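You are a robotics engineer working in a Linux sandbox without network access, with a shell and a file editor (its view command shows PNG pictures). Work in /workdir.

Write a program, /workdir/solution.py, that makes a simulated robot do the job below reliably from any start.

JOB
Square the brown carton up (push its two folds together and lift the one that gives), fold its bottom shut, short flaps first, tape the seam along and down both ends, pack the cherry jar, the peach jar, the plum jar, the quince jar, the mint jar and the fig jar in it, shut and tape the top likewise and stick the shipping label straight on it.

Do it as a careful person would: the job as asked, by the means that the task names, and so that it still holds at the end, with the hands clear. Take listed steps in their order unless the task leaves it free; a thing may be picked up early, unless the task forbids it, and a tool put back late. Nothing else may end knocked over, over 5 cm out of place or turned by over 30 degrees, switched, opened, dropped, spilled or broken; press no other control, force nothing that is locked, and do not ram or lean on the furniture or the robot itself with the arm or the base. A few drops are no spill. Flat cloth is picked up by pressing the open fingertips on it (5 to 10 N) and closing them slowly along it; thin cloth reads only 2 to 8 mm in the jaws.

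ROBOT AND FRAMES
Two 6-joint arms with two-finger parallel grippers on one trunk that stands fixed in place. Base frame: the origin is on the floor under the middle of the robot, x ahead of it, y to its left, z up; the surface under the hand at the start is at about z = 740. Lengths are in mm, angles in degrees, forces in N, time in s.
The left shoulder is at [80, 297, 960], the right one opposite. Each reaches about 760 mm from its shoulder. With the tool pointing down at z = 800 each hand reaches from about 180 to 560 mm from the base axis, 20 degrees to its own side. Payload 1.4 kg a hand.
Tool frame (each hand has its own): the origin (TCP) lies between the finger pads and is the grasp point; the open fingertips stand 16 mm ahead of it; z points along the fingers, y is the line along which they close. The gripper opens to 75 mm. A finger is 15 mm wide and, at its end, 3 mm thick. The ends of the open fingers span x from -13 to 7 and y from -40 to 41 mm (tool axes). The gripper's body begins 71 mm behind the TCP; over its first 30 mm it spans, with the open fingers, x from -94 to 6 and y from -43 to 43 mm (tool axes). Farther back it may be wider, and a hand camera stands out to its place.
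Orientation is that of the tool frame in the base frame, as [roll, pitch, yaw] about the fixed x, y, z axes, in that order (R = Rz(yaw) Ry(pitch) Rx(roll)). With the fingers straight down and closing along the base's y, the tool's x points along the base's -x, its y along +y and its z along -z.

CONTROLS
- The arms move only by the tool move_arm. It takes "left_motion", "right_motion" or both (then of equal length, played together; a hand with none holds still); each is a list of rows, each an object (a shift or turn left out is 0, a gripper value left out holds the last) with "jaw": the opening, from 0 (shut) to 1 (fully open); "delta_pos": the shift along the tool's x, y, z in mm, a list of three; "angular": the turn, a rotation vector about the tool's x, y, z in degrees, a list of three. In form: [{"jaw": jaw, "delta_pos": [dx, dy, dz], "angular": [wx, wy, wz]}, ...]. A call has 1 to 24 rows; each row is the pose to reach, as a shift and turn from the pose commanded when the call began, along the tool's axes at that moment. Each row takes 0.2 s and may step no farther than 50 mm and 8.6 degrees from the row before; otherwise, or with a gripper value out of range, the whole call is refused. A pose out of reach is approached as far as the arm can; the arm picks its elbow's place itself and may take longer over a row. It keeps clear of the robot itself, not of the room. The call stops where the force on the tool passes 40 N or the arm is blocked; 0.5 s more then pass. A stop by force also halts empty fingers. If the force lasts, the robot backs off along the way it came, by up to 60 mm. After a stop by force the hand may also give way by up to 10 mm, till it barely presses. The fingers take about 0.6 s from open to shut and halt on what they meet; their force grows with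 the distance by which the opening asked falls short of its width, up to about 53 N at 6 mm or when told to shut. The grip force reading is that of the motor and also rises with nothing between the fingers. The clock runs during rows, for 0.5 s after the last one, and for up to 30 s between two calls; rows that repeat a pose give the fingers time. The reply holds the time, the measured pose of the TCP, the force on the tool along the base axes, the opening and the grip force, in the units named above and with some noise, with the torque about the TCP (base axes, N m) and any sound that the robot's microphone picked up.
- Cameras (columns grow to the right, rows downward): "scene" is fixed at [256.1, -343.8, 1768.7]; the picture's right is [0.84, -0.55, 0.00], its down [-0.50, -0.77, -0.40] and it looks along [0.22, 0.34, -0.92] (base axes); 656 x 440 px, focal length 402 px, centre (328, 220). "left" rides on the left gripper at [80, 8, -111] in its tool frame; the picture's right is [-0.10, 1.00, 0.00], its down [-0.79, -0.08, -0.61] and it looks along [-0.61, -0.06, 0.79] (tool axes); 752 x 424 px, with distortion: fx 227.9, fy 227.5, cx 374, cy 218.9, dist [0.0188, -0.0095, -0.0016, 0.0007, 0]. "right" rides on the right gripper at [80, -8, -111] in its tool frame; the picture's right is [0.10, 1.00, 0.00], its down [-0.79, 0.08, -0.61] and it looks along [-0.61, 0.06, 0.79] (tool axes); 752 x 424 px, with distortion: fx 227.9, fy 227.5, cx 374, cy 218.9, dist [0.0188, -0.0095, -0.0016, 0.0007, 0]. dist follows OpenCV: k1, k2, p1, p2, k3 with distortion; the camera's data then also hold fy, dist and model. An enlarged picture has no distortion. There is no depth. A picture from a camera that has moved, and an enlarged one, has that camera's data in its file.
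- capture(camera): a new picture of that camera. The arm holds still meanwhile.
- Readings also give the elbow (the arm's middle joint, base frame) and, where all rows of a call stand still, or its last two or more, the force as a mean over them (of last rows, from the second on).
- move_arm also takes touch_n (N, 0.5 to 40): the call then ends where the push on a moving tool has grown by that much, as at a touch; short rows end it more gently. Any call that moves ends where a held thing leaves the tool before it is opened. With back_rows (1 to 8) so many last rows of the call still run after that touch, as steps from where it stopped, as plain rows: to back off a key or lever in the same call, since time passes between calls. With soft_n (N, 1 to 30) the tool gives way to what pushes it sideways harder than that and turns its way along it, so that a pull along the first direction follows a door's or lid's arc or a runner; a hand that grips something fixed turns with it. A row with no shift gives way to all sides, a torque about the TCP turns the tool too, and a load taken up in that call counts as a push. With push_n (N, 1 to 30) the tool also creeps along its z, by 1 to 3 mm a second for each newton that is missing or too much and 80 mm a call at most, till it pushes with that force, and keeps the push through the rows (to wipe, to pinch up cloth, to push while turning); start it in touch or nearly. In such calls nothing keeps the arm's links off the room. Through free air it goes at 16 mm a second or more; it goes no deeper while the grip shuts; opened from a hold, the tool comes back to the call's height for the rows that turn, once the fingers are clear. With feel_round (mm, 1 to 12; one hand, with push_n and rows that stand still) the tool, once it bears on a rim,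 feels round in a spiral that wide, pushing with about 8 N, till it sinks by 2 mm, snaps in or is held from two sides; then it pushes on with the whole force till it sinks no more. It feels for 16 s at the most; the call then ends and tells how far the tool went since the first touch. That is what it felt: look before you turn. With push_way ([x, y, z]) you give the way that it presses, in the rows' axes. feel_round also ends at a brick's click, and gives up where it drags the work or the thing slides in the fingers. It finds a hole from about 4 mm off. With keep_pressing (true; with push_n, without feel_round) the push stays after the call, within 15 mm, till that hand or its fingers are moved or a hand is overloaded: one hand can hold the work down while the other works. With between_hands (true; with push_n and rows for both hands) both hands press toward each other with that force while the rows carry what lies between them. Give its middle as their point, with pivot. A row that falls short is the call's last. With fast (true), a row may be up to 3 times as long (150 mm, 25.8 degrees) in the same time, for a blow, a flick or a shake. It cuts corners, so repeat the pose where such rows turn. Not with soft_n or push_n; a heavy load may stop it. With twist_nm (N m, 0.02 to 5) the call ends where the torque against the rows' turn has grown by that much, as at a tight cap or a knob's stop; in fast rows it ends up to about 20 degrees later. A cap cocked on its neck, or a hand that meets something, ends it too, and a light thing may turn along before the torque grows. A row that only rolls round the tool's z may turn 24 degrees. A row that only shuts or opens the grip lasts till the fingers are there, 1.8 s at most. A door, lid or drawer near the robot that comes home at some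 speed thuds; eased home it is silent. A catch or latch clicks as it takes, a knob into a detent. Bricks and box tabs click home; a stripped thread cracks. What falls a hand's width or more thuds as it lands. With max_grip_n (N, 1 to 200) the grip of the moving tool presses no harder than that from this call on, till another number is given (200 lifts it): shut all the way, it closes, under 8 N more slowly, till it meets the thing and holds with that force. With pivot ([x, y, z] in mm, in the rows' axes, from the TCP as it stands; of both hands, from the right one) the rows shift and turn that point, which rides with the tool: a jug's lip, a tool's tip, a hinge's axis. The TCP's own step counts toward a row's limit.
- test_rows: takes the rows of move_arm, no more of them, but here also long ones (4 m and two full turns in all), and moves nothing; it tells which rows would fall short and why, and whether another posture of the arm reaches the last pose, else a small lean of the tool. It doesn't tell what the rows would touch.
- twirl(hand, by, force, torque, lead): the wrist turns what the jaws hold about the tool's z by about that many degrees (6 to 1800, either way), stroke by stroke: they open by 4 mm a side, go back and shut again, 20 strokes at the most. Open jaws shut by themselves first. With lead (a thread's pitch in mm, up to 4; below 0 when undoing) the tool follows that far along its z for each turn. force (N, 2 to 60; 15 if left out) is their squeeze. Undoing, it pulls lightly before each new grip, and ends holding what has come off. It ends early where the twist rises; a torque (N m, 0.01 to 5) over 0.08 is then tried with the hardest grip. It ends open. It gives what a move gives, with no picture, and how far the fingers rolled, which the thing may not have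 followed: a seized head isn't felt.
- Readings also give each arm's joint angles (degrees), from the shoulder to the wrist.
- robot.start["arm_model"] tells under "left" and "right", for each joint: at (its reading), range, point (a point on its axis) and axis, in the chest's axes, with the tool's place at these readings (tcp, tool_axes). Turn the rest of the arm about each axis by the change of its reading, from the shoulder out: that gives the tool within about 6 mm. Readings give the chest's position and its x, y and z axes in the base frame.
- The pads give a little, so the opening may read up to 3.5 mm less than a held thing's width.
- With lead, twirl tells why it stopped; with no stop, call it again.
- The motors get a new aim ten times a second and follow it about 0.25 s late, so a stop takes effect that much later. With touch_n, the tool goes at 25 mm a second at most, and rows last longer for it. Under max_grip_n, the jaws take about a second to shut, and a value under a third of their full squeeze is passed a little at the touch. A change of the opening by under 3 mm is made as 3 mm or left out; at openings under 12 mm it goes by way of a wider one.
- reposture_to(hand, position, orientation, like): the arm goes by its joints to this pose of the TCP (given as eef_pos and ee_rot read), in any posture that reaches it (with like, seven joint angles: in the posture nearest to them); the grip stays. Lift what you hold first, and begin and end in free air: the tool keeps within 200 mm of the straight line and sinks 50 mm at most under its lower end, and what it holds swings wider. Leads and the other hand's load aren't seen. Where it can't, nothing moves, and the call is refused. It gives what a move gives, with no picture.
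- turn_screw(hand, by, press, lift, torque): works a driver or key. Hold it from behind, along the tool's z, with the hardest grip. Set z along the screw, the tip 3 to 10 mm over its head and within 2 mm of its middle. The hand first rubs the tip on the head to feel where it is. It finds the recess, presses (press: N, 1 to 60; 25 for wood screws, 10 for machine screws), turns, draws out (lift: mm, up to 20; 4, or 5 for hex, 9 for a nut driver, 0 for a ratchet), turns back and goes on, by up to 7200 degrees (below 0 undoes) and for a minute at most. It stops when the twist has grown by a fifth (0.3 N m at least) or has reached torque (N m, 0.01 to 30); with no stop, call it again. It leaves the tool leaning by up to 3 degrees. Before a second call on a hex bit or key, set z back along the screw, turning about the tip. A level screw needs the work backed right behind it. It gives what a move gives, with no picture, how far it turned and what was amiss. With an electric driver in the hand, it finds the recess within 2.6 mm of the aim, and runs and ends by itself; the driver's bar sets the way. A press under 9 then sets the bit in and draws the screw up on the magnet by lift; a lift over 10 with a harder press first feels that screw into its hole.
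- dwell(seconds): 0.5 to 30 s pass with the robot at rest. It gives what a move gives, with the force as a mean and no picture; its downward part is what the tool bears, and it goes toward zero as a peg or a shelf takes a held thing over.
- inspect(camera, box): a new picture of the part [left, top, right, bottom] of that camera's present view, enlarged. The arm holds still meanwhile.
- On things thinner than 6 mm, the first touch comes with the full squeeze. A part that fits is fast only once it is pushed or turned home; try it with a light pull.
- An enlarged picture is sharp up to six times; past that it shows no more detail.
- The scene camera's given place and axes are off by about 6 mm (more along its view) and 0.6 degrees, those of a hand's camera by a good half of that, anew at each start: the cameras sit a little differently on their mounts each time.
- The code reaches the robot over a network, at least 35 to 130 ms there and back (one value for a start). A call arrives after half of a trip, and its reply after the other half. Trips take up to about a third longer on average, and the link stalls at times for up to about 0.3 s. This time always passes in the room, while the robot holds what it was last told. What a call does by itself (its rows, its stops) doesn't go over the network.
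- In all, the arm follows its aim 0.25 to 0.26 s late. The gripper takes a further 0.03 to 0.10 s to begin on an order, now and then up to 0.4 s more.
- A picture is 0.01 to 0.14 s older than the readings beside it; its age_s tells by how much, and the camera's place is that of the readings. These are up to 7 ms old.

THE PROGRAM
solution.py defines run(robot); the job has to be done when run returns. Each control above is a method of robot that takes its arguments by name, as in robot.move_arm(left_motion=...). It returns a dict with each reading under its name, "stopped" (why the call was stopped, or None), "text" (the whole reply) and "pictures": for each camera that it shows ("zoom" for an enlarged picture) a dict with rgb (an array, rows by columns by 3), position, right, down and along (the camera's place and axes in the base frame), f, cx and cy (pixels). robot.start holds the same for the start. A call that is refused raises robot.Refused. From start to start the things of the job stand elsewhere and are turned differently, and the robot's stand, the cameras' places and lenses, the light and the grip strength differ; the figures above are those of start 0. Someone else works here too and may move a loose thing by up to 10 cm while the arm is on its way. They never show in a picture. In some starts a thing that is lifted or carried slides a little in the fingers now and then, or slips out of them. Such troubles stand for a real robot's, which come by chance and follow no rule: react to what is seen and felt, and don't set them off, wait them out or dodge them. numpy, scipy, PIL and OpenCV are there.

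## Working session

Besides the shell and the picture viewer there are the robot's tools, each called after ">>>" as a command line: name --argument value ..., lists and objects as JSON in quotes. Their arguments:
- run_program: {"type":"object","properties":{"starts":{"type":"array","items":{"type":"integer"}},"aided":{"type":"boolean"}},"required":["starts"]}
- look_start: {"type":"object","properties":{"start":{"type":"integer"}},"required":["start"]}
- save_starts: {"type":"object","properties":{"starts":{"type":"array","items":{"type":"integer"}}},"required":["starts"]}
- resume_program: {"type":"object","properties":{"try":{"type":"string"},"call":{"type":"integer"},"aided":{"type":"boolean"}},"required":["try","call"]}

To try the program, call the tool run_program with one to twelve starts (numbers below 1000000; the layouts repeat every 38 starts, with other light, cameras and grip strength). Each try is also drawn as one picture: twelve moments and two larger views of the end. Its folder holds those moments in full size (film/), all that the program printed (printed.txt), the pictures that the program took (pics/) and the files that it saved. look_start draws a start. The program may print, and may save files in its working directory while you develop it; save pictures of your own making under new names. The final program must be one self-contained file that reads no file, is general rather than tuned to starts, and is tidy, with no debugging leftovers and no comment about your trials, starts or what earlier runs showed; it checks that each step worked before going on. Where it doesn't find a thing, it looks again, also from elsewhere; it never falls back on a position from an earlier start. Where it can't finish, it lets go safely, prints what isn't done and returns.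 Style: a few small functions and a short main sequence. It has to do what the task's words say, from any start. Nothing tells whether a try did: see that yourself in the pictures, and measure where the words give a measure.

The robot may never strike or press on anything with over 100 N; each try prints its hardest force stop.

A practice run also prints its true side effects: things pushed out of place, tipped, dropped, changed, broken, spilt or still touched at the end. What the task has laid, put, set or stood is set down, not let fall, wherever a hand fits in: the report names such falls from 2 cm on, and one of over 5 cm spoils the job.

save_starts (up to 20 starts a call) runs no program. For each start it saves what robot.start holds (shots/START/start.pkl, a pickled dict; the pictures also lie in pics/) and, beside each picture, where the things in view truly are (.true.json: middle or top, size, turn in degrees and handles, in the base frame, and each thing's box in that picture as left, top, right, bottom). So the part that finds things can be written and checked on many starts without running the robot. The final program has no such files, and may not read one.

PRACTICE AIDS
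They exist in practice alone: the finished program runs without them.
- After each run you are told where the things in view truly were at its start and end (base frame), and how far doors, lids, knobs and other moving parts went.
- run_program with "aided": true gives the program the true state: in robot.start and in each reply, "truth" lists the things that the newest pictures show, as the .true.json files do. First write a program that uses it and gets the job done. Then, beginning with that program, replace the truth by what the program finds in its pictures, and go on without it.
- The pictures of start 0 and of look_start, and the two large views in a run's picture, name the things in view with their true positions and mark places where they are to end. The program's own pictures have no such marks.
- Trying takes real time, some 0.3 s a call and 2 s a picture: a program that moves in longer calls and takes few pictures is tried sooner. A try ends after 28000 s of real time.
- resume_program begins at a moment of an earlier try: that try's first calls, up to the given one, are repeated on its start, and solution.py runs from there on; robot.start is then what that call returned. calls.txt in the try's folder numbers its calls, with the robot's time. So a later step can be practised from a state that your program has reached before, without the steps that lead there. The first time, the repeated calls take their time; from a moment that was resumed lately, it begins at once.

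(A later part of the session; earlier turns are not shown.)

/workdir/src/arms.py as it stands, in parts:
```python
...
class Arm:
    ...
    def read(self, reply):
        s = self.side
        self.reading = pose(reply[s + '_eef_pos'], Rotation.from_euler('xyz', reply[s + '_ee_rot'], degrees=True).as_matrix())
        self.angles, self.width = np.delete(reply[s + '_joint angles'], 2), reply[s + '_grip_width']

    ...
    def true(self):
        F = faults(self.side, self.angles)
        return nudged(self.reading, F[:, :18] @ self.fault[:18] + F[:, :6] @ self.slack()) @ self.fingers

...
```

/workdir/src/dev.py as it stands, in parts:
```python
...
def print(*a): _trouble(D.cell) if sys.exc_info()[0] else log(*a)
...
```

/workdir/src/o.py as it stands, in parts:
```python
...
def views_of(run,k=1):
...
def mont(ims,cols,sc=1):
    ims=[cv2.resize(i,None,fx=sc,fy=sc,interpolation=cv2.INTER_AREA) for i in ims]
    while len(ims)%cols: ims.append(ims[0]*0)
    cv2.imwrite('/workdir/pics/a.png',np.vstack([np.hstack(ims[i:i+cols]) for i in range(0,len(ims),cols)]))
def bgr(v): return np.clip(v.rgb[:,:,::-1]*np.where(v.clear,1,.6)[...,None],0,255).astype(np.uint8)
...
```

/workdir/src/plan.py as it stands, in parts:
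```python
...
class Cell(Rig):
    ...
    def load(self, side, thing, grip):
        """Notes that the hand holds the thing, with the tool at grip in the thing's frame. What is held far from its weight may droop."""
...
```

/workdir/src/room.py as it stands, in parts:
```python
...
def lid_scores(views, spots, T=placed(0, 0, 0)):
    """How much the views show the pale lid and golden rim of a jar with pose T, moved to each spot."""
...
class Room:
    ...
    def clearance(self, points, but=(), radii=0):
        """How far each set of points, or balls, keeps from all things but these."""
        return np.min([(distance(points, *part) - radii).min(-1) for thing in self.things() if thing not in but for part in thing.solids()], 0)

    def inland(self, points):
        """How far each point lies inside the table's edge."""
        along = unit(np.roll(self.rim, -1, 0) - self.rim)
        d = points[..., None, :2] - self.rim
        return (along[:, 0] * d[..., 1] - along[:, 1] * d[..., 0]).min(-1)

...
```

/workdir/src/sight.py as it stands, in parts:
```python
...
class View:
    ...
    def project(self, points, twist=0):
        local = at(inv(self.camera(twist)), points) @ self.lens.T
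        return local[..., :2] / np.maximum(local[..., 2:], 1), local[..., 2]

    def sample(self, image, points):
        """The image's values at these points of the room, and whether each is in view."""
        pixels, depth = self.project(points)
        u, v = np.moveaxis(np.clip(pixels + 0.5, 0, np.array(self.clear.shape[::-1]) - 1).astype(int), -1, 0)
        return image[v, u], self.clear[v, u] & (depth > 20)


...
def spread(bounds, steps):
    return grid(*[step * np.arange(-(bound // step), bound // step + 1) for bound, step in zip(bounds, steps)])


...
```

View /workdir/pics/a.png

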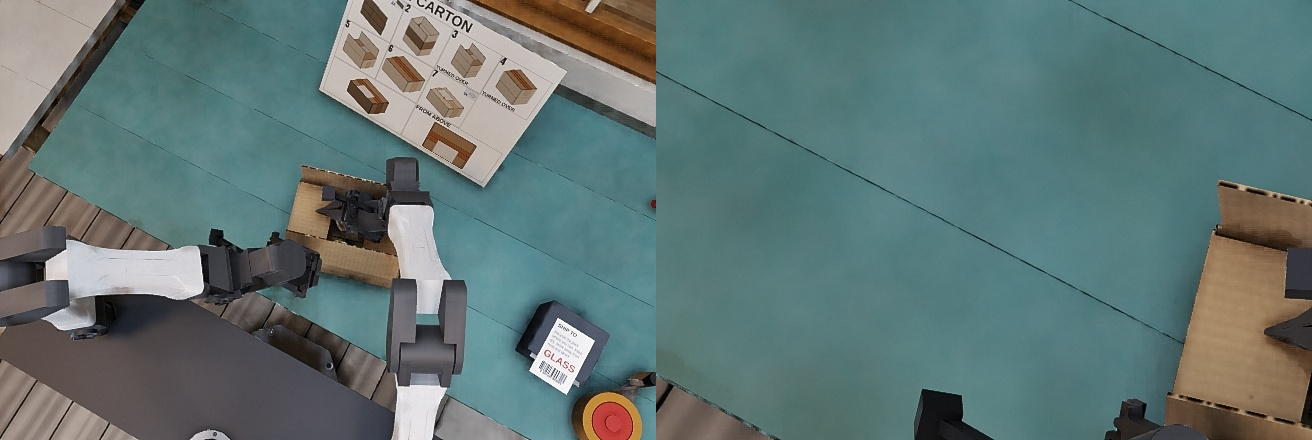

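```bash
cd /workdir/runs; cat 09[0-9]*/log.txt | grep -E "^==|likelier" | awk '/^==/{s=$2} /likelier/{v[s" "$2$3]=v[s" "$2$3]" "$NF} END{for(k in v)print k":"v[k]}' | sed 's/0:/:/' | sort -n | cut -c1-420; cd ../src; cat shift.py | sed -n 1,140p
```

```text
4 (1,3): -133 -128 -140 -140 -161 -50 -122 -61 -94 -137 -117 -121 -86 -116 -112 -92 -92
5 (0,2): -101 -111 -148 -141 -55 -182 -156 -224 -122 -141 -104 9 -164 -178 -151 -153
6 (0,2): -61 -46 -51 -62 -60 -74 14 -13 -60 -155 -36 -90 -47 -28
9 (0,): -277 -260 -249 -244 -31 -234 -182 -190 -181
9 (1,3): -178 -235 -204 -239 -239 -210 -233 -172 -239
10 (0,2): -411 -371 -398 -354 -399 -454 -369
11 (0,2): -171 -129 -143 -86 -151 -135 -91


# ---------------------------------------------------------------- moving the carton

OUT = np.array([-Y, X, Y, -X])
HUG_SPOT = vec(5, 0, 16)
HUG_AXES = {side: frame(-0.72 * k * Y - 0.69 * Z, -X) @ rot(Y, -7) for side, k in SIGN.items()}
HUG_OUT = {side: k * HUG_AXES[side][1] for side, k in SIGN.items()}


def level(carton):
    """The level frame at the carton's middle that all work on it is given in."""
    return placed(*carton.state[:3], carton.pose()[2, 3])


def shell(carton):
    """Points on the carton in its level frame, and on the ground that it needs to turn on."""
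    points = skin(*carton.bounds()) @ carton.axes.T
    return np.vstack([points, disc(0, 0, points[:, 2].min(), min(norm(points[:, :2], axis=1).max(), 135))])


def drags():
    """Holds with a fingertip of each hand pressed on the flat carton."""
    return [{side: pose((0, 0, 0), rot(Z, a)) @ touching((0, k * min(108 / (abs(sincos(a)[0]) + 0.01), 130), 5 - k), rot(X, -22 * k) @ rot(Y, -lean) @ DOWN)
             for side, k in SIGN.items()} for a in (-80, -60, -40, -20, 0, 20, 40) for lean in (5, 22)]


def pinch(k, lean):
    return pose(76.7 * OUT[k] + 88 * Z, rot(Y, -lean) @ DOWN)


def pinches(carton):
    """Holds on one of the long flaps that stand up."""
    return [{side: pinch(k, lean)} for k in (0, 2) if abs(carton.state[4 + k]) < 25 for side in SIDES for lean in (10, 25, 38, -15, -35)]


def hugs(yaw, middle, swings):
    """Holds between both hands' fingertips on the long walls or, at a yaw of 90, the short ones; the wrists stand back by each pair of swings."""
    return [{side: pose((0, 0, 0), rot(Z, yaw)) @ held(middle + k * (115.5 if yaw else 80.5) * Y, rot(Y, swing) @ HUG_AXES[side], HUG_SPOT)
             for (side, k), swing in zip(SIGN.items(), pair)} for pair in swings]


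def drag(cell, hold, path):
    for side, T in hold.items():
        cell.travel(side, raised(path[0] @ T, 30), jaw=0)
    confirm(cell)
    cell.press({side: path[0] @ T for side, T in hold.items()}, dict.fromkeys(hold, -7 * Z))
    cell.move({side: path[0] @ T for side, T in hold.items()}, push={side: 4 * unit((path[-1] @ T - path[0] @ T)[:3, 3] + 1e-6) - 7 * Z for side, T in hold.items()})
    cell.move({side: [F @ T for F in path] for side, T in hold.items()}, step=12, hold=2)
    cell.lift(40, *hold)


def carry(cell, hold, path):
    (side, T), = hold.items()
    cell.travel(side, raised(path[0] @ T, 70), jaw=64)
    confirm(cell)
    cell.go(side, path[0] @ T, step=15)
    cell.grip(side, 0)
    cell.go(side, *[raised(F @ T, 3) for F in path], path[-1] @ T, step=15)
    for _ in range(3):
        cell.go(side, push=cell.arm[side].push + 0.3 * cell.arm[side].behind() * (1, 1, 0), hold=1)
    cell.go(side, push=0 * Z, hold=1)
    cell.grip(side, 30)
    cell.go(side, raised(cell.goal(side), 70))


def hug(cell, hold, path):
    def both(places, off=0, force=0, **options):
        cell.move({side: [F @ T @ pose(off * HUG_OUT[side]) for F in places] for side, T in hold.items()},
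                  push={side: -force * (places[-1] @ T)[:3, :3] @ HUG_OUT[side] for side, T in hold.items()}, **options)

    for side, T in hold.items():
        cell.travel(side, path[0] @ T @ pose(35 * HUG_OUT[side]), jaw=0)
        cell.arm[side].spot = HUG_SPOT
    confirm(cell)
    both(path[:1], 3, step=10)
    both(path[:1] * 4, force=15)
    both(path, force=15, step=15)
    both(path[-1:] * 4)
    both(path[-1:], 35, step=10)
    for arm in cell.arm.values():
        arm.unload()


def carton_place(cell, needs, body, z, feet, spots=None):
    """The best place near the carton's present one for these needs, or the best of these spots, and its ease."""
    carton = cell.room.carton
    if spots is None:
        spots = grid(np.arange(270, 600, 15), np.arange(-200, 201, 20), np.arange(-112.5, 38, 7.5) + 60 * carton.axes[2, 1].round())
        spots = carton_place(cell, needs, body, z, feet, spots)[0] + spread((10, 20, 5), (5, 10, 2.5))
    costs = norm(spots[:, :2] - carton.state[:2], axis=1) / 80 + np.abs(spots[:, 2] - carton.state[2]) / 30
    return cell.best_place(spots, z, needs, body, [carton], feet, costs)


def footing(carton):
    return 0.75 * skin(*carton.bounds()) @ carton.axes.T


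def ways_to_move(carton):
    """The movers and holds that suit the carton as it is. An open tube would fold up in a hug."""
    if carton.state[3] > 172:
        return [(drag, hold) for hold in drags()]
    shut, swings = max(carton.state[[4, 6]].min(), carton.state[8]) > 40, grid(*[(-50, -35, -20, -5, 15)] * 2)
    middles = [(0, vec(0, 0, -60))] if carton.axes[2, 2] < 0.5 else [(0, 0 * X), (0, -35 * X), (0, 35 * X), (0, -70 * X), (90, 0 * X)]
    return [(carry, hold) for hold in pinches(carton)] + [(hug, hold) for yaw, middle in middles for hold in hugs(yaw, middle, swings) if shut]


def plan_shift(cell, ways, needs, body, then=()):
    """The way that takes the carton to the best place for the needs and for these further moves: mover, hold, place and ease."""
    carton, F, plans = cell.room.carton, level(cell.room.carton), []
    for mover, hold in ways:
        near = [(side, P) for side, T in hold.items() for P in (T, T @ pose(35 * HUG_OUT[side]) if mover is hug else raised(T, 70))]
        first = min(cell.ease(side, F @ T, [carton]) for side, T in near)
        if first > 0:
            held_needs = near + [(side, move @ T) for side, T in hold.items() for move in then]
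            place, ease = carton_place(cell, needs + held_needs, body, F[2, 3], footing(carton))
            plans.append((mover, hold, place, min(ease, 3 * first + 2)))
            if plans[-1][3] > 14:
                break
    return max(plans + [(None, None, None, -np.inf)], key=lambda plan: plan[3] + (plan[0] is carry))


def path_to(carton, place):
    return list(frames(np.linspace(carton.state[:3], place, 9), level(carton)[2, 3]))


def bring(cell, needs, body=np.zeros((0, 3)), enough=7, least=-5):
    """Moves the carton until the hands' needs, and these points of what they carry, fit where it stands. Returns its level frame."""
    carton, miss = cell.room.carton, 0
    for tries_left in range(4, -1, -1):
        ease = carton_place(cell, needs, np.vstack([body, 0 * Z]), level(carton)[2, 3], footing(carton), carton.state[None, :3])[1]
        if ease > enough or not tries_left:
            break
        mover, hold, place, better = plan_shift(cell, ways_to_move(carton), needs, np.vstack([body, shell(carton)]))
        if better < ease + 2 or better < 2 < ease:
            break
        aim = place + miss
        mover(cell, hold, path_to(carton, aim))
        carton.state[:3] = aim
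        see_carton(cell)
```

```bash
cd /workdir/src; cat > /tmp/t1.py <<'E'
from o import *
c,vs=views_of('099_start18',99); r=c.room; vs=vs[:30]
sp=vec(218,285)+spread((20,20),(2,2)); print(r.inland(vec(218,285,0)), r.clearance(vec(218,285,750)[None,None]))
for v in vs:
    s=lid_scores([v],sp); u,z=v.project(vec(218,285,801))
    if v.sample(v.rgb,vec(218,285,801))[1]: print(v.name,u.round(),round(z),s.max().round(2),sp[s.argmax()])
s=lid_scores(vs,sp); print(s.max(),sp[s.argmax()])
mont([cv2.resize(cv2.getRectSubPix(bgr(v),(120,120),tuple(v.project(vec(218,285,801))[0].tolist())),None,fx=2,fy=2) for v in vs if v.sample(v.rgb,vec(218,285,801))[1]],6)
E
python3 -c "exec(open('/tmp/t1.py').read())"; python3 - <<'E'
import json,glob
m=[]
for f in glob.glob('/workdir/shots/*/**/*scene*.true.json',recursive=True):
    d=json.load(open(f)); d=d if isinstance(d,list) else d.get('things',d)
    m+= [(round(t['centre'][0]),round(t['centre'][1]),f.split('/')[3]) for t in d if 'jar' in t['name']]
print(len(m),sorted(m)[:14],sorted(m)[-8:],sorted(m,key=lambda e:e[1])[:8],sorted(m,key=lambda e:e[1])[-5:])
E
```

```text
15.806656648852876 [59.3]
228 [(218, 285, '18'), (219, 383, '26'), (228, 360, '19'), (244, 246, '22'), (244, 355, '28'), (247, 313, '12'), (250, 207, '12'), (254, 262, '20'), (266, 375, '21'), (267, 253, '10'), (270, 244, '29'), (273, 348, '23'), (273, 512, '28'), (275, 354, '20')] [(700, 216, '5'), (702, 381, '1'), (706, 317, '25'), (714, 154, '34'), (715, 356, '5'), (715, 386, '24'), (716, 39, '16'), (733, 120, '1')] [(669, -120, '32'), (514, -36, '22'), (663, -29, '34'), (594, -17, '10'), (633, -5, '14'), (548, 13, '8'), (716, 39, '16'), (521, 45, '20')] [(273, 512, '28'), (448, 518, '18'), (428, 518, '1'), (525, 525, '9'), (346, 539, '18')]Traceback (most recent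 call last):
  File "<string>", line 1, in <module>
    exec(open('/tmp/t1.py').read())
    ~~~~^^^^^^^^^^^^^^^^^^^^^^^^^^^
  File "<string>", line 6, in <module>
TypeError: type numpy.ndarray doesn't define __round__ method
```

View /workdir/pics/a.png

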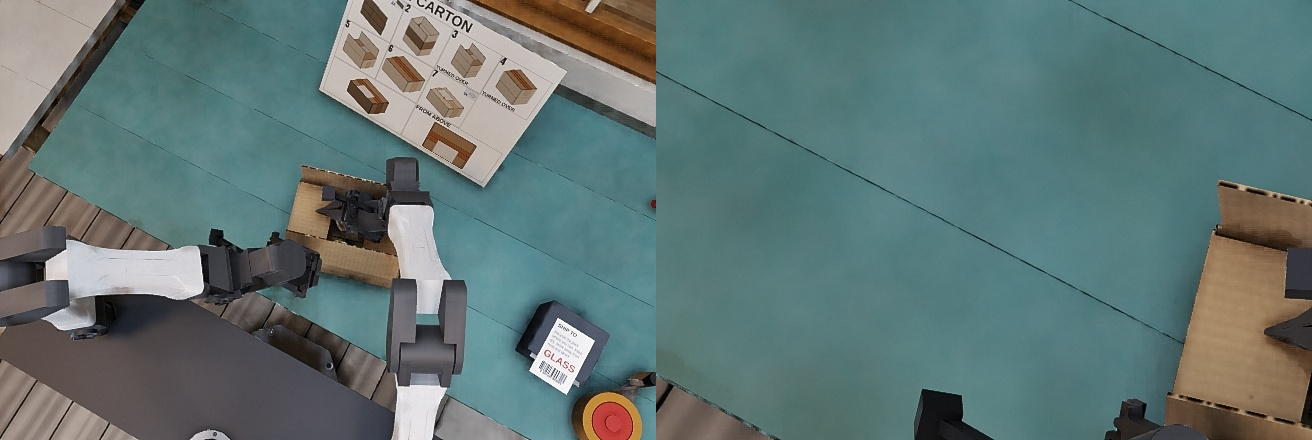

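```bash
cd /workdir/src; wc -l *.py; cat fold.py
```

```text
    12 a1.py
    19 a2.py
    14 a3.py
   174 arms.py
    14 b.py
   117 dev.py
    42 dry.py
    10 ed.py
   191 fetch.py
   133 fold.py
   197 geo.py
     9 m.py
    65 main.py
    46 o.py
   116 pack.py
   144 plan.py
   160 room.py
   185 shift.py
   199 sight.py
   152 square.py
   115 survey.py
    90 tape.py
   154 things.py
     8 v.py
    18 w.py
    22 x1.py
    22 x2.py
    10 x3.py
     9 x4.py
    28 x5.py
    17 x6.py
    32 x7.py
    22 x8.py
    23 x9.py
  2569 total


# ---------------------------------------------------------------- folding the flaps

def flap_point(k, bend, off, radius):
    """A point this far off the outer face of flap k when it is bent in."""
    s, c = sincos(bend)
    crease = 111.75 * OUT[k] + 42 * Z if k % 2 else 76.75 * OUT[k] + 46 * Z
    return crease + radius * (c * Z - s * OUT[k]) + (CARD / 2 + 1 + off) * (c * OUT[k] + s * Z)


def on_short(k, bend, off=0):
    R = rot(Y, OUT[k, 0] * np.interp(bend, (0, 90, 150), (38, 35, 20))) @ frame(-Z, OUT[k])
    return held(flap_point(k, bend, off, 52), R, (np.interp(bend, (0, 60, 130), (-10, -2, 7)), 0, 16))


def on_long(k, bend, off=0, along=-50):
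    return held(flap_point(k, bend, off, 57) + along * X, rot(X, -OUT[k, 1] * np.interp(bend, (0, 90), (28, 32))) @ rot(Y, -31) @ DOWN)


def on_first_long(k, bend, off=0):
    return on_long(k, bend, off, -70)


def across_shorts(height, reach=55):
    """The fingers' sloping edge lying level over the gap between the short flaps."""
    s, c = sincos(40)
    return held((-reach, 20, height), frame(-s * X - c * Z, Z), (-10, 0, 16))


SHORTS, LONGS = {LEFT: 3, RIGHT: 1}, {LEFT: 2, RIGHT: 0}
SHORT_NEEDS = [(side, T) for side, k in SHORTS.items() for T in (raised(on_short(k, 0, 18), 30), on_short(k, 0, 18), on_short(k, 60), on_short(k, 135))]
LONG_NEEDS = [(side, on_long(k, bend, off)) for side, k in LONGS.items() for bend, off in ((0, 18), (90, 0))]
FIRST_LONG_NEEDS = [(RIGHT, across_shorts(46)), (RIGHT, across_shorts(130, 30)), (LEFT, on_first_long(0, 0, 18)), (LEFT, on_first_long(0, 90))]


def face_flaps(cell, F, finger, flaps):
    """Brings each hand's fingertips to its flap (flaps: side to k) as that stands."""
    bends = cell.room.carton.state[4:8]
    for side, k in flaps.items():
        cell.travel(side, raised(F @ finger(k, bends[k], 18), 30), jaw=0)
    confirm(cell)
    cell.move({side: [F @ finger(k, bends[k], off) for off in (15, 0)] for side, k in flaps.items()}, step=10)


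def fold(cell, F, finger, flaps, bends):
    """Folds the flaps in through these bends, pushing harder or softer as the fingertips trail or lead."""
    forces = {side: max(norm(cell.arm[side].push), 3) for side in flaps}
    for bend in bends:
        s, c = sincos(bend)
        ways = {side: F[:3, :3] @ (-c * OUT[k] - s * Z) for side, k in flaps.items()}
        cell.move({side: F @ finger(k, bend) for side, k in flaps.items()}, step=7, push={side: forces[side] * ways[side] for side in flaps})
        for side, k in flaps.items():
            forces[side] = np.clip(forces[side] + 0.4 * cell.arm[side].behind() @ ways[side], 0, 18)
            cell.room.carton.state[4 + k] = max(cell.room.carton.state[4 + k], 0.6 * (bend - 8.5))
    if max(cell.arm[side].behind() @ ways[side] for side in flaps) > 15:
        raise Trouble('a flap jams')


def leave_flaps(cell, F, finger, flaps, bend):
    """Gives the creases time to set, then lets the flaps spring back from this bend."""
    cell.call('dwell', seconds=10)
    rest = 0.64 * (bend - 8.5)
    cell.move({side: [F @ finger(k, b) for b in np.linspace(bend, rest, 4)[1:]] + [F @ finger(k, min(rest - 8, 65), 25)] for side, k in flaps.items()},
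              step=12, push=dict.fromkeys(flaps, 0 * Z))
    cell.move({side: raised(cell.goal(side), 50) for side in flaps})
    cell.room.carton.state[4:8][list(flaps.values())] = rest


def check_flaps(cell, flaps, unfolded=0):
    """Makes sure that these flaps have not sprung back to where they stood."""
    views, carton = see_carton(cell), cell.room.carton
    if likelier(views, carton, flaps, unfolded) > 15:
        carton.state[4:8][list(flaps)] = unfolded
        raise Trouble('the flaps do not stay down')


def fold_shorts(cell, F, bend):
    face_flaps(cell, F, on_short, SHORTS)
    fold(cell, F, on_short, SHORTS, np.linspace(cell.room.carton.state[[5, 7]].min(), bend, 14)[1:])
    leave_flaps(cell, F, on_short, SHORTS, bend)


def fold_bottom_shorts(cell):
    """They are pressed far into the empty carton, so that they stay down by themselves."""
    fold_shorts(cell, bring(cell, SHORT_NEEDS), 138)
    check_flaps(cell, (1, 3))


def face_longs(cell):
    """Brings the carton, if that can be, to where it can also be taped, and the hands to its long flaps. Returns its level frame."""
    bring(cell, LONG_NEEDS + TAPE_NEEDS, TAPE_BODY, 4, -np.inf)
    F = bring(cell, LONG_NEEDS, enough=0)
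    face_flaps(cell, F, on_long, LONGS)
    return F


def fold_bottom_longs(cell):
    F = face_longs(cell)
    fold(cell, F, on_long, LONGS, np.linspace(cell.room.carton.state[[4, 6]].min(), 90, 10)[1:])
    leave_flaps(cell, F, on_long, LONGS, 90)
    check_flaps(cell, (0, 2))


def fold_top_shorts(cell):
    """They rise again over the jars, so the right hand holds them down until the first long flap is over them."""
    F, first = bring(cell, SHORT_NEEDS + FIRST_LONG_NEEDS + [(LEFT, raised(pinch(2, 38), height)) for height in (0, 70)]), {LEFT: 0}
    fold_shorts(cell, F, 108)
    check_flaps(cell, (1, 3))
    F = level(cell.room.carton)
    cell.travel(RIGHT, F @ across_shorts(135))
    cell.go(RIGHT, F @ across_shorts(72), step=12)
    cell.arm[RIGHT].spot = vec(-50, 0, -18)
    cell.go(RIGHT, F @ across_shorts(46), step=5, push=-8 * Z)
    face_flaps(cell, F, on_first_long, first)
    fold(cell, F, on_first_long, first, (10, 20, 30, 40))
    cell.go(RIGHT, F @ across_shorts(70), F @ across_shorts(135, 30), push=0 * Z, step=12)
    cell.arm[RIGHT].unload()
    cell.rest(RIGHT)
    fold(cell, F, on_first_long, first, (50, 60, 70, 80, 90))
    leave_flaps(cell, F, on_first_long, first, 90)
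    cell.room.carton.state[[5, 7]] = 88
    check_flaps(cell, (0,))


def fold_top_longs(cell):
    """The right hand presses the first one down, and so holds the carton, while the left one folds the second."""
    F = face_longs(cell)
    fold(cell, F, on_long, {RIGHT: 0}, np.linspace(cell.room.carton.state[4], 90, 5)[1:])
    cell.go(RIGHT, push=-18 * Z)
    fold(cell, F, on_long, {LEFT: 2}, np.linspace(cell.room.carton.state[6], 90, 10)[1:])
    leave_flaps(cell, F, on_long, LONGS, 90)
    check_flaps(cell, (0, 2))
```

```bash
cd /workdir/src; cat arms.py; cat geo.py
```

```text
# ---------------------------------------------------------------- moving the arms

class Arm:
    """One arm: what it was last told, what it bears, and how its true pose differs from its readings."""

    def __init__(self, side, reply):
        self.side, self.fault, self.jaw, self.fingers = side, FAULT_MEAN, 75.0, pose((0, 1.8 * SIGN[side], -1))
        self.missed = None
        self.unload()
        self.read(reply)
        self.told = self.reading
        self.relax()

    def unload(self):
        self.thing, self.grip, self.load = None, None, np.zeros((0, 3))
        self.spot, self.weight, self.centre = vec(0, 0, 12), 0.0, np.zeros(3)

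    def read(self, reply):
        s = self.side
        self.reading = pose(reply[s + '_eef_pos'], Rotation.from_euler('xyz', reply[s + '_ee_rot'], degrees=True).as_matrix())
        self.angles, self.width = np.delete(reply[s + '_joint angles'], 2), reply[s + '_grip_width']

    def relax(self):
        self.goal, self.q, self.drift, self.push = self.true(), self.angles, np.zeros(6), np.zeros(3)

    def learn(self, fault):
        self.goal = nudged(self.goal, faults(self.side, self.angles)[:, :18] @ (fault - self.fault)[:18])
        self.fault = fault

    def lag(self):
        return joints(self.side, self.told) - self.angles

    def slack(self):
        return -BACKLASH * np.clip(self.lag() / FRICTION, -1, 1)

    def true(self):
        F = faults(self.side, self.angles)
        return nudged(self.reading, F[:, :18] @ self.fault[:18] + F[:, :6] @ self.slack()) @ self.fingers

    def behind(self):
        """How far the working spot of the tool falls short of its goal."""
        return at(self.goal, self.spot) - at(self.true(), self.spot)

    def give(self, q, spot):
        """Degrees that each joint gives way for a newton at this spot of the tool."""
        P, A, T = chain(self.side, q)
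        return np.cross(A, at(T, spot) - P) / 1000 / STIFFNESS[:, None]

    def sag(self, q):
        return self.weight * self.give(q, self.centre)[:, 2]

    def force(self):
        """The force with which the working spot pushes, from how far the joints give way."""
        doubt = FRICTION + 0.25
        return np.linalg.lstsq(self.give(self.angles, self.spot) / doubt[:, None], (self.lag() - self.sag(self.angles)) / doubt, rcond=None)[0]

    def order(self, T, push):
        """The pose to command so that the tool, coming along its path and pushing, truly gets to T."""
        q = self.q
        for _ in range(2):
            q = joints(self.side, nudged(T @ inv(self.fingers), -faults(self.side, q)[:, :18] @ self.fault[:18]))
        self.drift, self.q = np.clip(self.drift + (q - self.q) / 0.3, -1, 1), q
        q = q + 0.9 * self.drift * (FRICTION + BACKLASH) + self.give(q, self.spot) @ push + self.sag(q)
        return chain(self.side, np.clip(q, np.maximum(LIMITS[:, 0] + 0.5, (-180, -180, 18.2, -180, 0, -180)), LIMITS[:, 1] - 0.5))[2]


class Rig:
    """Both arms, driven by true poses."""

    def __init__(self, robot):
        self.robot, self.heard = robot, ''
        self.arm = {s: Arm(s, robot.start) for s in SIDES}

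    def call(self, name, **args):
        reply = getattr(self.robot, name)(**args)
        self.heard += reply['text'].partition('heard:')[2].partition('\n')[0]
        if 'left_eef_pos' in reply:
            for arm in self.arm.values():
                arm.read(reply)
        return reply

    def goal(self, side):
        return self.arm[side].goal

    def settle(self, side):
        """Makes the commanded pose known again: it is where the hand is."""
        T = self.arm[side].told = self.arm[side].reading
        with suppress(self.robot.Refused):
            self.call('reposture_to', hand=side, position=T[:3, 3].tolist(), orientation=Rotation.from_matrix(T[:3, :3]).as_euler('xyz', degrees=True).tolist())

    def rows(self, paths, pushes, step):
        """Cuts the hands' paths into rows; each holds the hands' goals and the poses to command for them."""
        legs = max(map(len, paths.values()))
        paths = {s: [self.goal(s)] + path + path[-1:] * (legs - len(path)) for s, path in paths.items()}

        def pieces(starts, ends, shift, swing):
            gaps = np.array([gap(starts[s], ends[s]) for s in paths])
            count = int(max(norm(gaps[:, :3], axis=1).max() / shift, norm(gaps[:, 3:], axis=1).max() / swing) - 1e-6) + 1
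            return [(k / count, {s: between(starts[s], ends[s], k / count) for s in paths}) for k in range(1, count + 1)]

        last, rows = {s: self.arm[s].told for s in paths}, []
        ramps = {s: np.array([self.arm[s].push @ path[0][:3, :3], pushes[s] @ path[-1][:3, :3]]) for s, path in paths.items()}
        for leg in range(legs):
            for share, goals in pieces({s: p[leg] for s, p in paths.items()}, {s: p[leg + 1] for s, p in paths.items()}, step, np.clip(step / 5, 4, 7.5)):
                share = (leg + share) / legs
                orders = {s: self.arm[s].order(goals[s], goals[s][:3, :3] @ ((1 - share, share) @ ramps[s])) for s in paths}
                rows += [(goals, part) for _, part in pieces(last, orders, 49, 8.4)]
                last = orders
        return rows

    def move(self, paths, step=30.0, jaw=None, push=None, hold=0, **options):
        """Plays the hands' paths together, step mm a row, ending with these jaw openings and pushes."""
        paths = {s: [path] if isinstance(path, np.ndarray) else list(path) for s, path in paths.items()}
        pushes = {s: np.asarray((push or {}).get(s, self.arm[s].push), float) for s in paths}
        for s, width in (jaw or {}).items():
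            self.arm[s].jaw = float(np.clip(width, 0, 75))
        rows = self.rows(paths, pushes, step)
        rows += rows[-1:] * hold
        for first in range(0, len(rows), 24):
            part = rows[first:first + 24]
            motion = {s + '_motion': [{'jaw': self.arm[s].jaw / 75, 'delta_pos': D[:3, 3].tolist(), 'angular': rotvec(D[:3, :3]).tolist()}
                                      for D in (inv(self.arm[s].told) @ orders[s] for _, orders in part)] for s in paths}
            reply = self.call('move_arm', **motion, **options)
            for s in paths:
                self.arm[s].goal, self.arm[s].told, self.arm[s].push = part[-1][0][s], part[-1][1][s], pushes[s]
            self.check(reply, list(paths))

    def check(self, reply, moved):
        """A stop by force or by a slip is a trouble, and so is a pose that a hand has stayed well short of."""
        blocked = 'blocked' in (reply['stopped'] or '')
        short = [s for s in moved if blocked or f'{s} hand out of reach' in reply['text']]
        misses = [float(mm) + 1.5 * float(deg) for mm, deg in re.findall(r'short by ([\d.]+) mm and ([\d.]+)', reply['text'])]
        misses += [norm(self.arm[s].behind()) for s in short if blocked]
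        trouble = not blocked and reply['stopped'] or max(misses, default=0) > 15 and 'a pose was not reached'
        for s in SIDES if trouble else moved if short else ():
            self.settle(s)
        if trouble:
            for arm in self.arm.values():
                arm.relax()
            raise Trouble(trouble)

    def go(self, side, *path, jaw=None, push=None, **options):
        self.move({side: path or [self.goal(side)]}, jaw=None if jaw is None else {side: jaw}, push=None if push is None else {side: push}, **options)

    def press(self, paths, pushes, step=6):
        """Brings the tools into touch, and only then builds up their pushes."""
        self.move(paths, step)
        self.move({s: [self.goal(s)] * 3 for s in pushes}, push=pushes)

    def touch_down(self, side, T, heights):
        """Lowers the tool through these heights over T until something bears it. Returns how far above T that is."""
        for height in heights:
            self.go(side, raised(T, height), step=3)
            if self.arm[side].behind()[2] < -3.5 or self.arm[side].force()[2] < -9:
                break
        return height - self.arm[side].behind()[2]

    def lift(self, height, *sides):
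        """Takes the tools' pushes off, and only then lifts them."""
        self.move({s: [self.goal(s)] * 2 for s in sides}, push=dict.fromkeys(sides, 0 * Z))
        self.move({s: raised(self.goal(s), height) for s in sides}, step=15)

    def grip(self, side, width, **options):
        self.go(side, jaw=width, hold=3, **options)
        return self.arm[side].width


def sweep(side, A, B, count=None):
    """A way from A to B on which the joints turn evenly."""
    a, b = joints(side, A), joints(side, B)
    count = count or int(max(np.abs(b - a).max() / 6, norm(gap(A, B)[:3]) / 35, norm(gap(A, B)[3:]) / 6.5)) + 1
    return [chain(side, a + (b - a) * k / count)[2] for k in range(1, count)] + [B]
"""Erects, packs, tapes and labels a carton. Millimetres, degrees and newtons; poses are 4 x 4 matrices in the base frame."""
import re
from contextlib import suppress

import cv2
import numpy as np
from numpy.linalg import inv, norm
from scipy.linalg import block_diag
from scipy.ndimage import gaussian_filter1d
from scipy.optimize import linear_sum_assignment
from scipy.spatial.transform import Rotation

TABLE = 740.0
LEFT, RIGHT = SIDES = ('left', 'right')
BOTH = 'both'
SIGN = {LEFT: 1, RIGHT: -1}
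SHOULDER = {side: np.array([60, 300 * k, 960]) for side, k in SIGN.items()}
X, Y, Z = np.eye(3)
DOWN = np.diag([-1.0, 1.0, -1.0])


class Trouble(Exception):
    """A step did not go as meant."""


# ---------------------------------------------------------------- geometry

def vec(*v):
    return np.array(v, float)


def unit(v):
    return np.asarray(v, float) / norm(v, axis=-1, keepdims=True)


def sincos(deg):
    return np.sin(np.radians(deg)), np.cos(np.radians(deg))


def bearing(v):
    return np.degrees(np.arctan2(v[1], v[0]))


def wrapped(deg, period=360):
    return (deg + period / 2) % period - period / 2


def turn(w):
    return cv2.Rodrigues(np.radians(np.asarray(w, float)))[0]


def rot(axis, deg):
    return turn(unit(axis) * deg)


def rotvec(R):
    return np.degrees(Rotation.from_matrix(R).as_rotvec())


def frame(z, x):
    """Axes with the third along z and the first as near to x as can be."""
    z = unit(z)
    x = unit(x - np.dot(x, z) * z)
    return np.column_stack([x, np.cross(z, x), z])


def pose(p, R=np.eye(3)):
    T = np.eye(4)
    T[:3, :3], T[:3, 3] = R, p
    return T


def placed(x, y, yaw, z=TABLE):
    return pose((x, y, z), rot(Z, yaw))


def held(p, R, spot=(0, 0, 16)):
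    """The pose with axes R that brings this spot of the tool (by default its tip) to p."""
    return pose(p - R @ vec(*spot), R)


def touching(p, R):
    """The pose with axes R in which the shut fingertips just touch a level face at p."""
    return raised(held(p, R), 3 * abs(R[2, 1]) + max(-7 * R[2, 0], 11 * R[2, 0]))


def at(T, p):
    return np.asarray(p, float) @ np.swapaxes(T[..., :3, :3], -1, -2) + (T[:3, 3] if T.ndim == 2 else T[..., None, :3, 3])


def raised(T, height):
    return pose(T[:3, 3] + height * Z, T[:3, :3])


def nudged(T, twist):
    return pose(T[:3, 3] + twist[:3], turn(twist[3:]) @ T[:3, :3])


def gap(A, B):
    """The shift and turn that take pose A to pose B."""
    return np.r_[B[:3, 3] - A[:3, 3], rotvec(B[:3, :3] @ A[:3, :3].T)]


def between(A, B, share):
    return nudged(A, share * gap(A, B))


def grid(*axes):
    return np.stack(np.meshgrid(*axes, indexing='ij'), -1).reshape(-1, len(axes)).astype(float)


# ---------------------------------------------------------------- the arms' build

LIMITS = np.array([[-148, 148], [-88, 118], [2, 175], [-88, 88], [2, 178], [-118, 118]], float)
WRIST, LENS = vec(-44, 0, -166.3), vec(80, 0, -111)
STIFFNESS = vec(5.3, 4.6, 4.6, 0.29, 0.27, 0.18)
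FRICTION = vec(0.06, 0.25, 0.15, 0.9, 0.85, 1.0)
BACKLASH = vec(0.16, 0.08, 0.05, 0.45, 0.43, 0.53)
# An arm's hidden faults: joint zeros, sag under gravity, mounting, link lengths, camera mount.
FAULT_MEAN = vec(0, 0, -.4, 0, .2, 0, .04, .07, .6, .35, *[0] * 5, -.5, -.8, 0, 0, 0, 1, 0, 0, 0)
FAULT_SPREAD = vec(.8, .8, 1, 2.2, 1.4, 2.8, .05, .12, .35, .3, 5, 4, 3, .3, .3, 1.6, 1.6, 1.5, 3.4, 2.6, 3.6, .35, .3, .3)


def chain(side, q):
    """Joint places, joint axes and the tool's pose at the six joint angles q."""
    s = SIGN[side]
    places = [vec(x, 300 * s, z) for x, z in ((60, 919), (80, 960), (80, 1224), (325, 1284), (325, 1210), (325, 1175))]
    T, P, A = np.eye(4), [], []
    for p, a, deg in zip(places, (-s * Z, Y, Y, Y, s * X, s * Z), q - vec(0, 0, 90, 90, 90, 0)):
        P.append(at(T, p))
        A.append(T[:3, :3] @ a)
        T = T @ held(p, turn(a * deg), p)
    return np.array(P), np.array(A), T @ pose((281, 300 * s, 1043.7), DOWN)


def joints(side, T):
    """The joint angles that put the tool at T (one pose or many); the elbow's passes its end where T is too far."""
    s, R, upper, fore = SIGN[side], T[..., :3, :3], 264, np.hypot(245, 60)
    w = T[..., :3, 3] + R @ WRIST - SHOULDER[side]
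    swing = np.arctan2(w[..., 1], w[..., 0])
    c, n = np.cos(swing), np.sin(swing)
    z, x, w = [(c * v[..., 0] + n * v[..., 1], c * v[..., 1] - n * v[..., 0], v[..., 2]) for v in (R[..., 2], R[..., 0], w)]
    pitch, lean = np.arctan2(-z[0], -z[2]), np.arcsin(np.clip(z[1], -1, 1))
    c, n = np.cos(pitch), np.sin(pitch)
    out, up = w[0] + 74 * n - 20, w[2] + 74 * c
    stretch = (out ** 2 + up ** 2 - upper ** 2 - fore ** 2) / (2 * upper * fore)
    bend = np.arccos(np.clip(stretch, -1, 0.997))
    shoulder = np.arctan2(out, up) - np.arctan2(fore * np.sin(bend), upper + fore * np.cos(bend))
    elbow = bend + np.arctan2(60, 245)
    roll = np.arctan2(-np.sin(lean) * (n * x[0] + c * x[2]) - np.cos(lean) * x[1], n * x[2] - c * x[0])
    wrist = wrapped(pitch - shoulder - elbow + np.pi, 2 * np.pi)
    return np.degrees(np.stack([-s * swing, shoulder, elbow - np.maximum(stretch - 0.997, 0), wrist, np.pi / 2 + s * lean, s * roll], -1))


def forearm(side, q):
    """Points along the middle of the forearm, from the elbow to the wrist."""
    q = q[..., None]
    (s, c), upper, fore = sincos(-SIGN[side] * q[..., 0, :]), sincos(q[..., 1, :]), sincos(q[..., 1, :] + q[..., 2, :] - 13.8)
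    out, up = [264 * a + b * np.linspace(0, 252, 6) for a, b in zip(upper, fore)]
    return np.stack([60 + c * (20 + out), 300 * SIGN[side] + s * (20 + out), 960 + up], -1)


def margin(side, T):
    """About how many degrees the arm has to spare at T, before a joint's end, full stretch, the trunk's plate and mast, or its own upper arm."""
    q = joints(side, T)
    ends = np.minimum(q - LIMITS[:, 0], LIMITS[:, 1] - q).min(-1)
    stretch = 516 * (1 - sincos((q[..., 2] - 13.8) / 2)[1]) + 3 * np.minimum(q[..., 2] - 18.2, 0)
    parts, fore = at(T, [WRIST, LENS + (5, 0, -16)]), forearm(side, q)
    x, y, z = np.moveaxis(np.concatenate([parts, fore[..., -1:, :]], -2), -1, 0)
    trunk = np.minimum(np.max([x - (187, 187, 182), np.abs(y) - 470, z - (975, 960, 970)], 0), np.hypot(x + 30, y) - 90).min(-1)
    upper = SHOULDER[side] + (fore[..., :1, :] - SHOULDER[side]) * np.linspace(0, 0.6, 4)[:, None]
    return np.min([ends, (stretch - 3) / 2.2, trunk / 3, (norm(upper - parts[..., 1:, :], axis=-1).min(-1) - 93) / 3], 0)


def faults(side, q):
    """How each fault shifts and turns the tool (6 x 24); the first six are the joints' own turns."""
    P, A, T = chain(side, q)

    def spin(axis, centre):
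        return np.r_[np.radians(np.cross(axis, T[:3, 3] - centre)), axis]

    def slide(axis):
        return np.r_[axis, 0, 0, 0]

    masses = [(1.45, (P[1] + P[2]) / 2), (1.0, (P[2] + P[3]) / 2), (0.45, 0.3 * P[3] + 0.7 * P[4]), (0.4, P[5]), (0.7, at(T, (-35, 0, -90)))]
    turns = [spin(a, c) for a, c in zip(A, P)]
    sags = [turns[j] * sum(A[j] @ np.cross(c - P[j], -0.00981 * m * Z) for m, c in masses[j - 1:]) for j in (1, 2, 3, 4)]
    mounting = [slide(a) for a in (X, Y, Z)] + [spin(a, P[0]) for a in (X, Y)]
    lengths = [slide(unit(P[j + 1] - P[j])) for j in (1, 2, 3)]
    camera = [slide(a) for a in T[:3, :3].T] + [spin(a, at(T, LENS)) for a in T[:3, :3].T]
    return np.array(turns + sags + mounting + lengths + camera).T


def gaze(target, azimuth, dip, spin=0, distance=380):
    """The tool's pose from which its camera sees the target clear of the fingers, looking along azimuth and down by dip."""
    R = rot(Z, azimuth) @ rot(Y, dip - 90) @ DOWN @ rot(Z, spin)
    return held(target - distance * R[:, 2], R @ rot(Y, 15), LENS)
```

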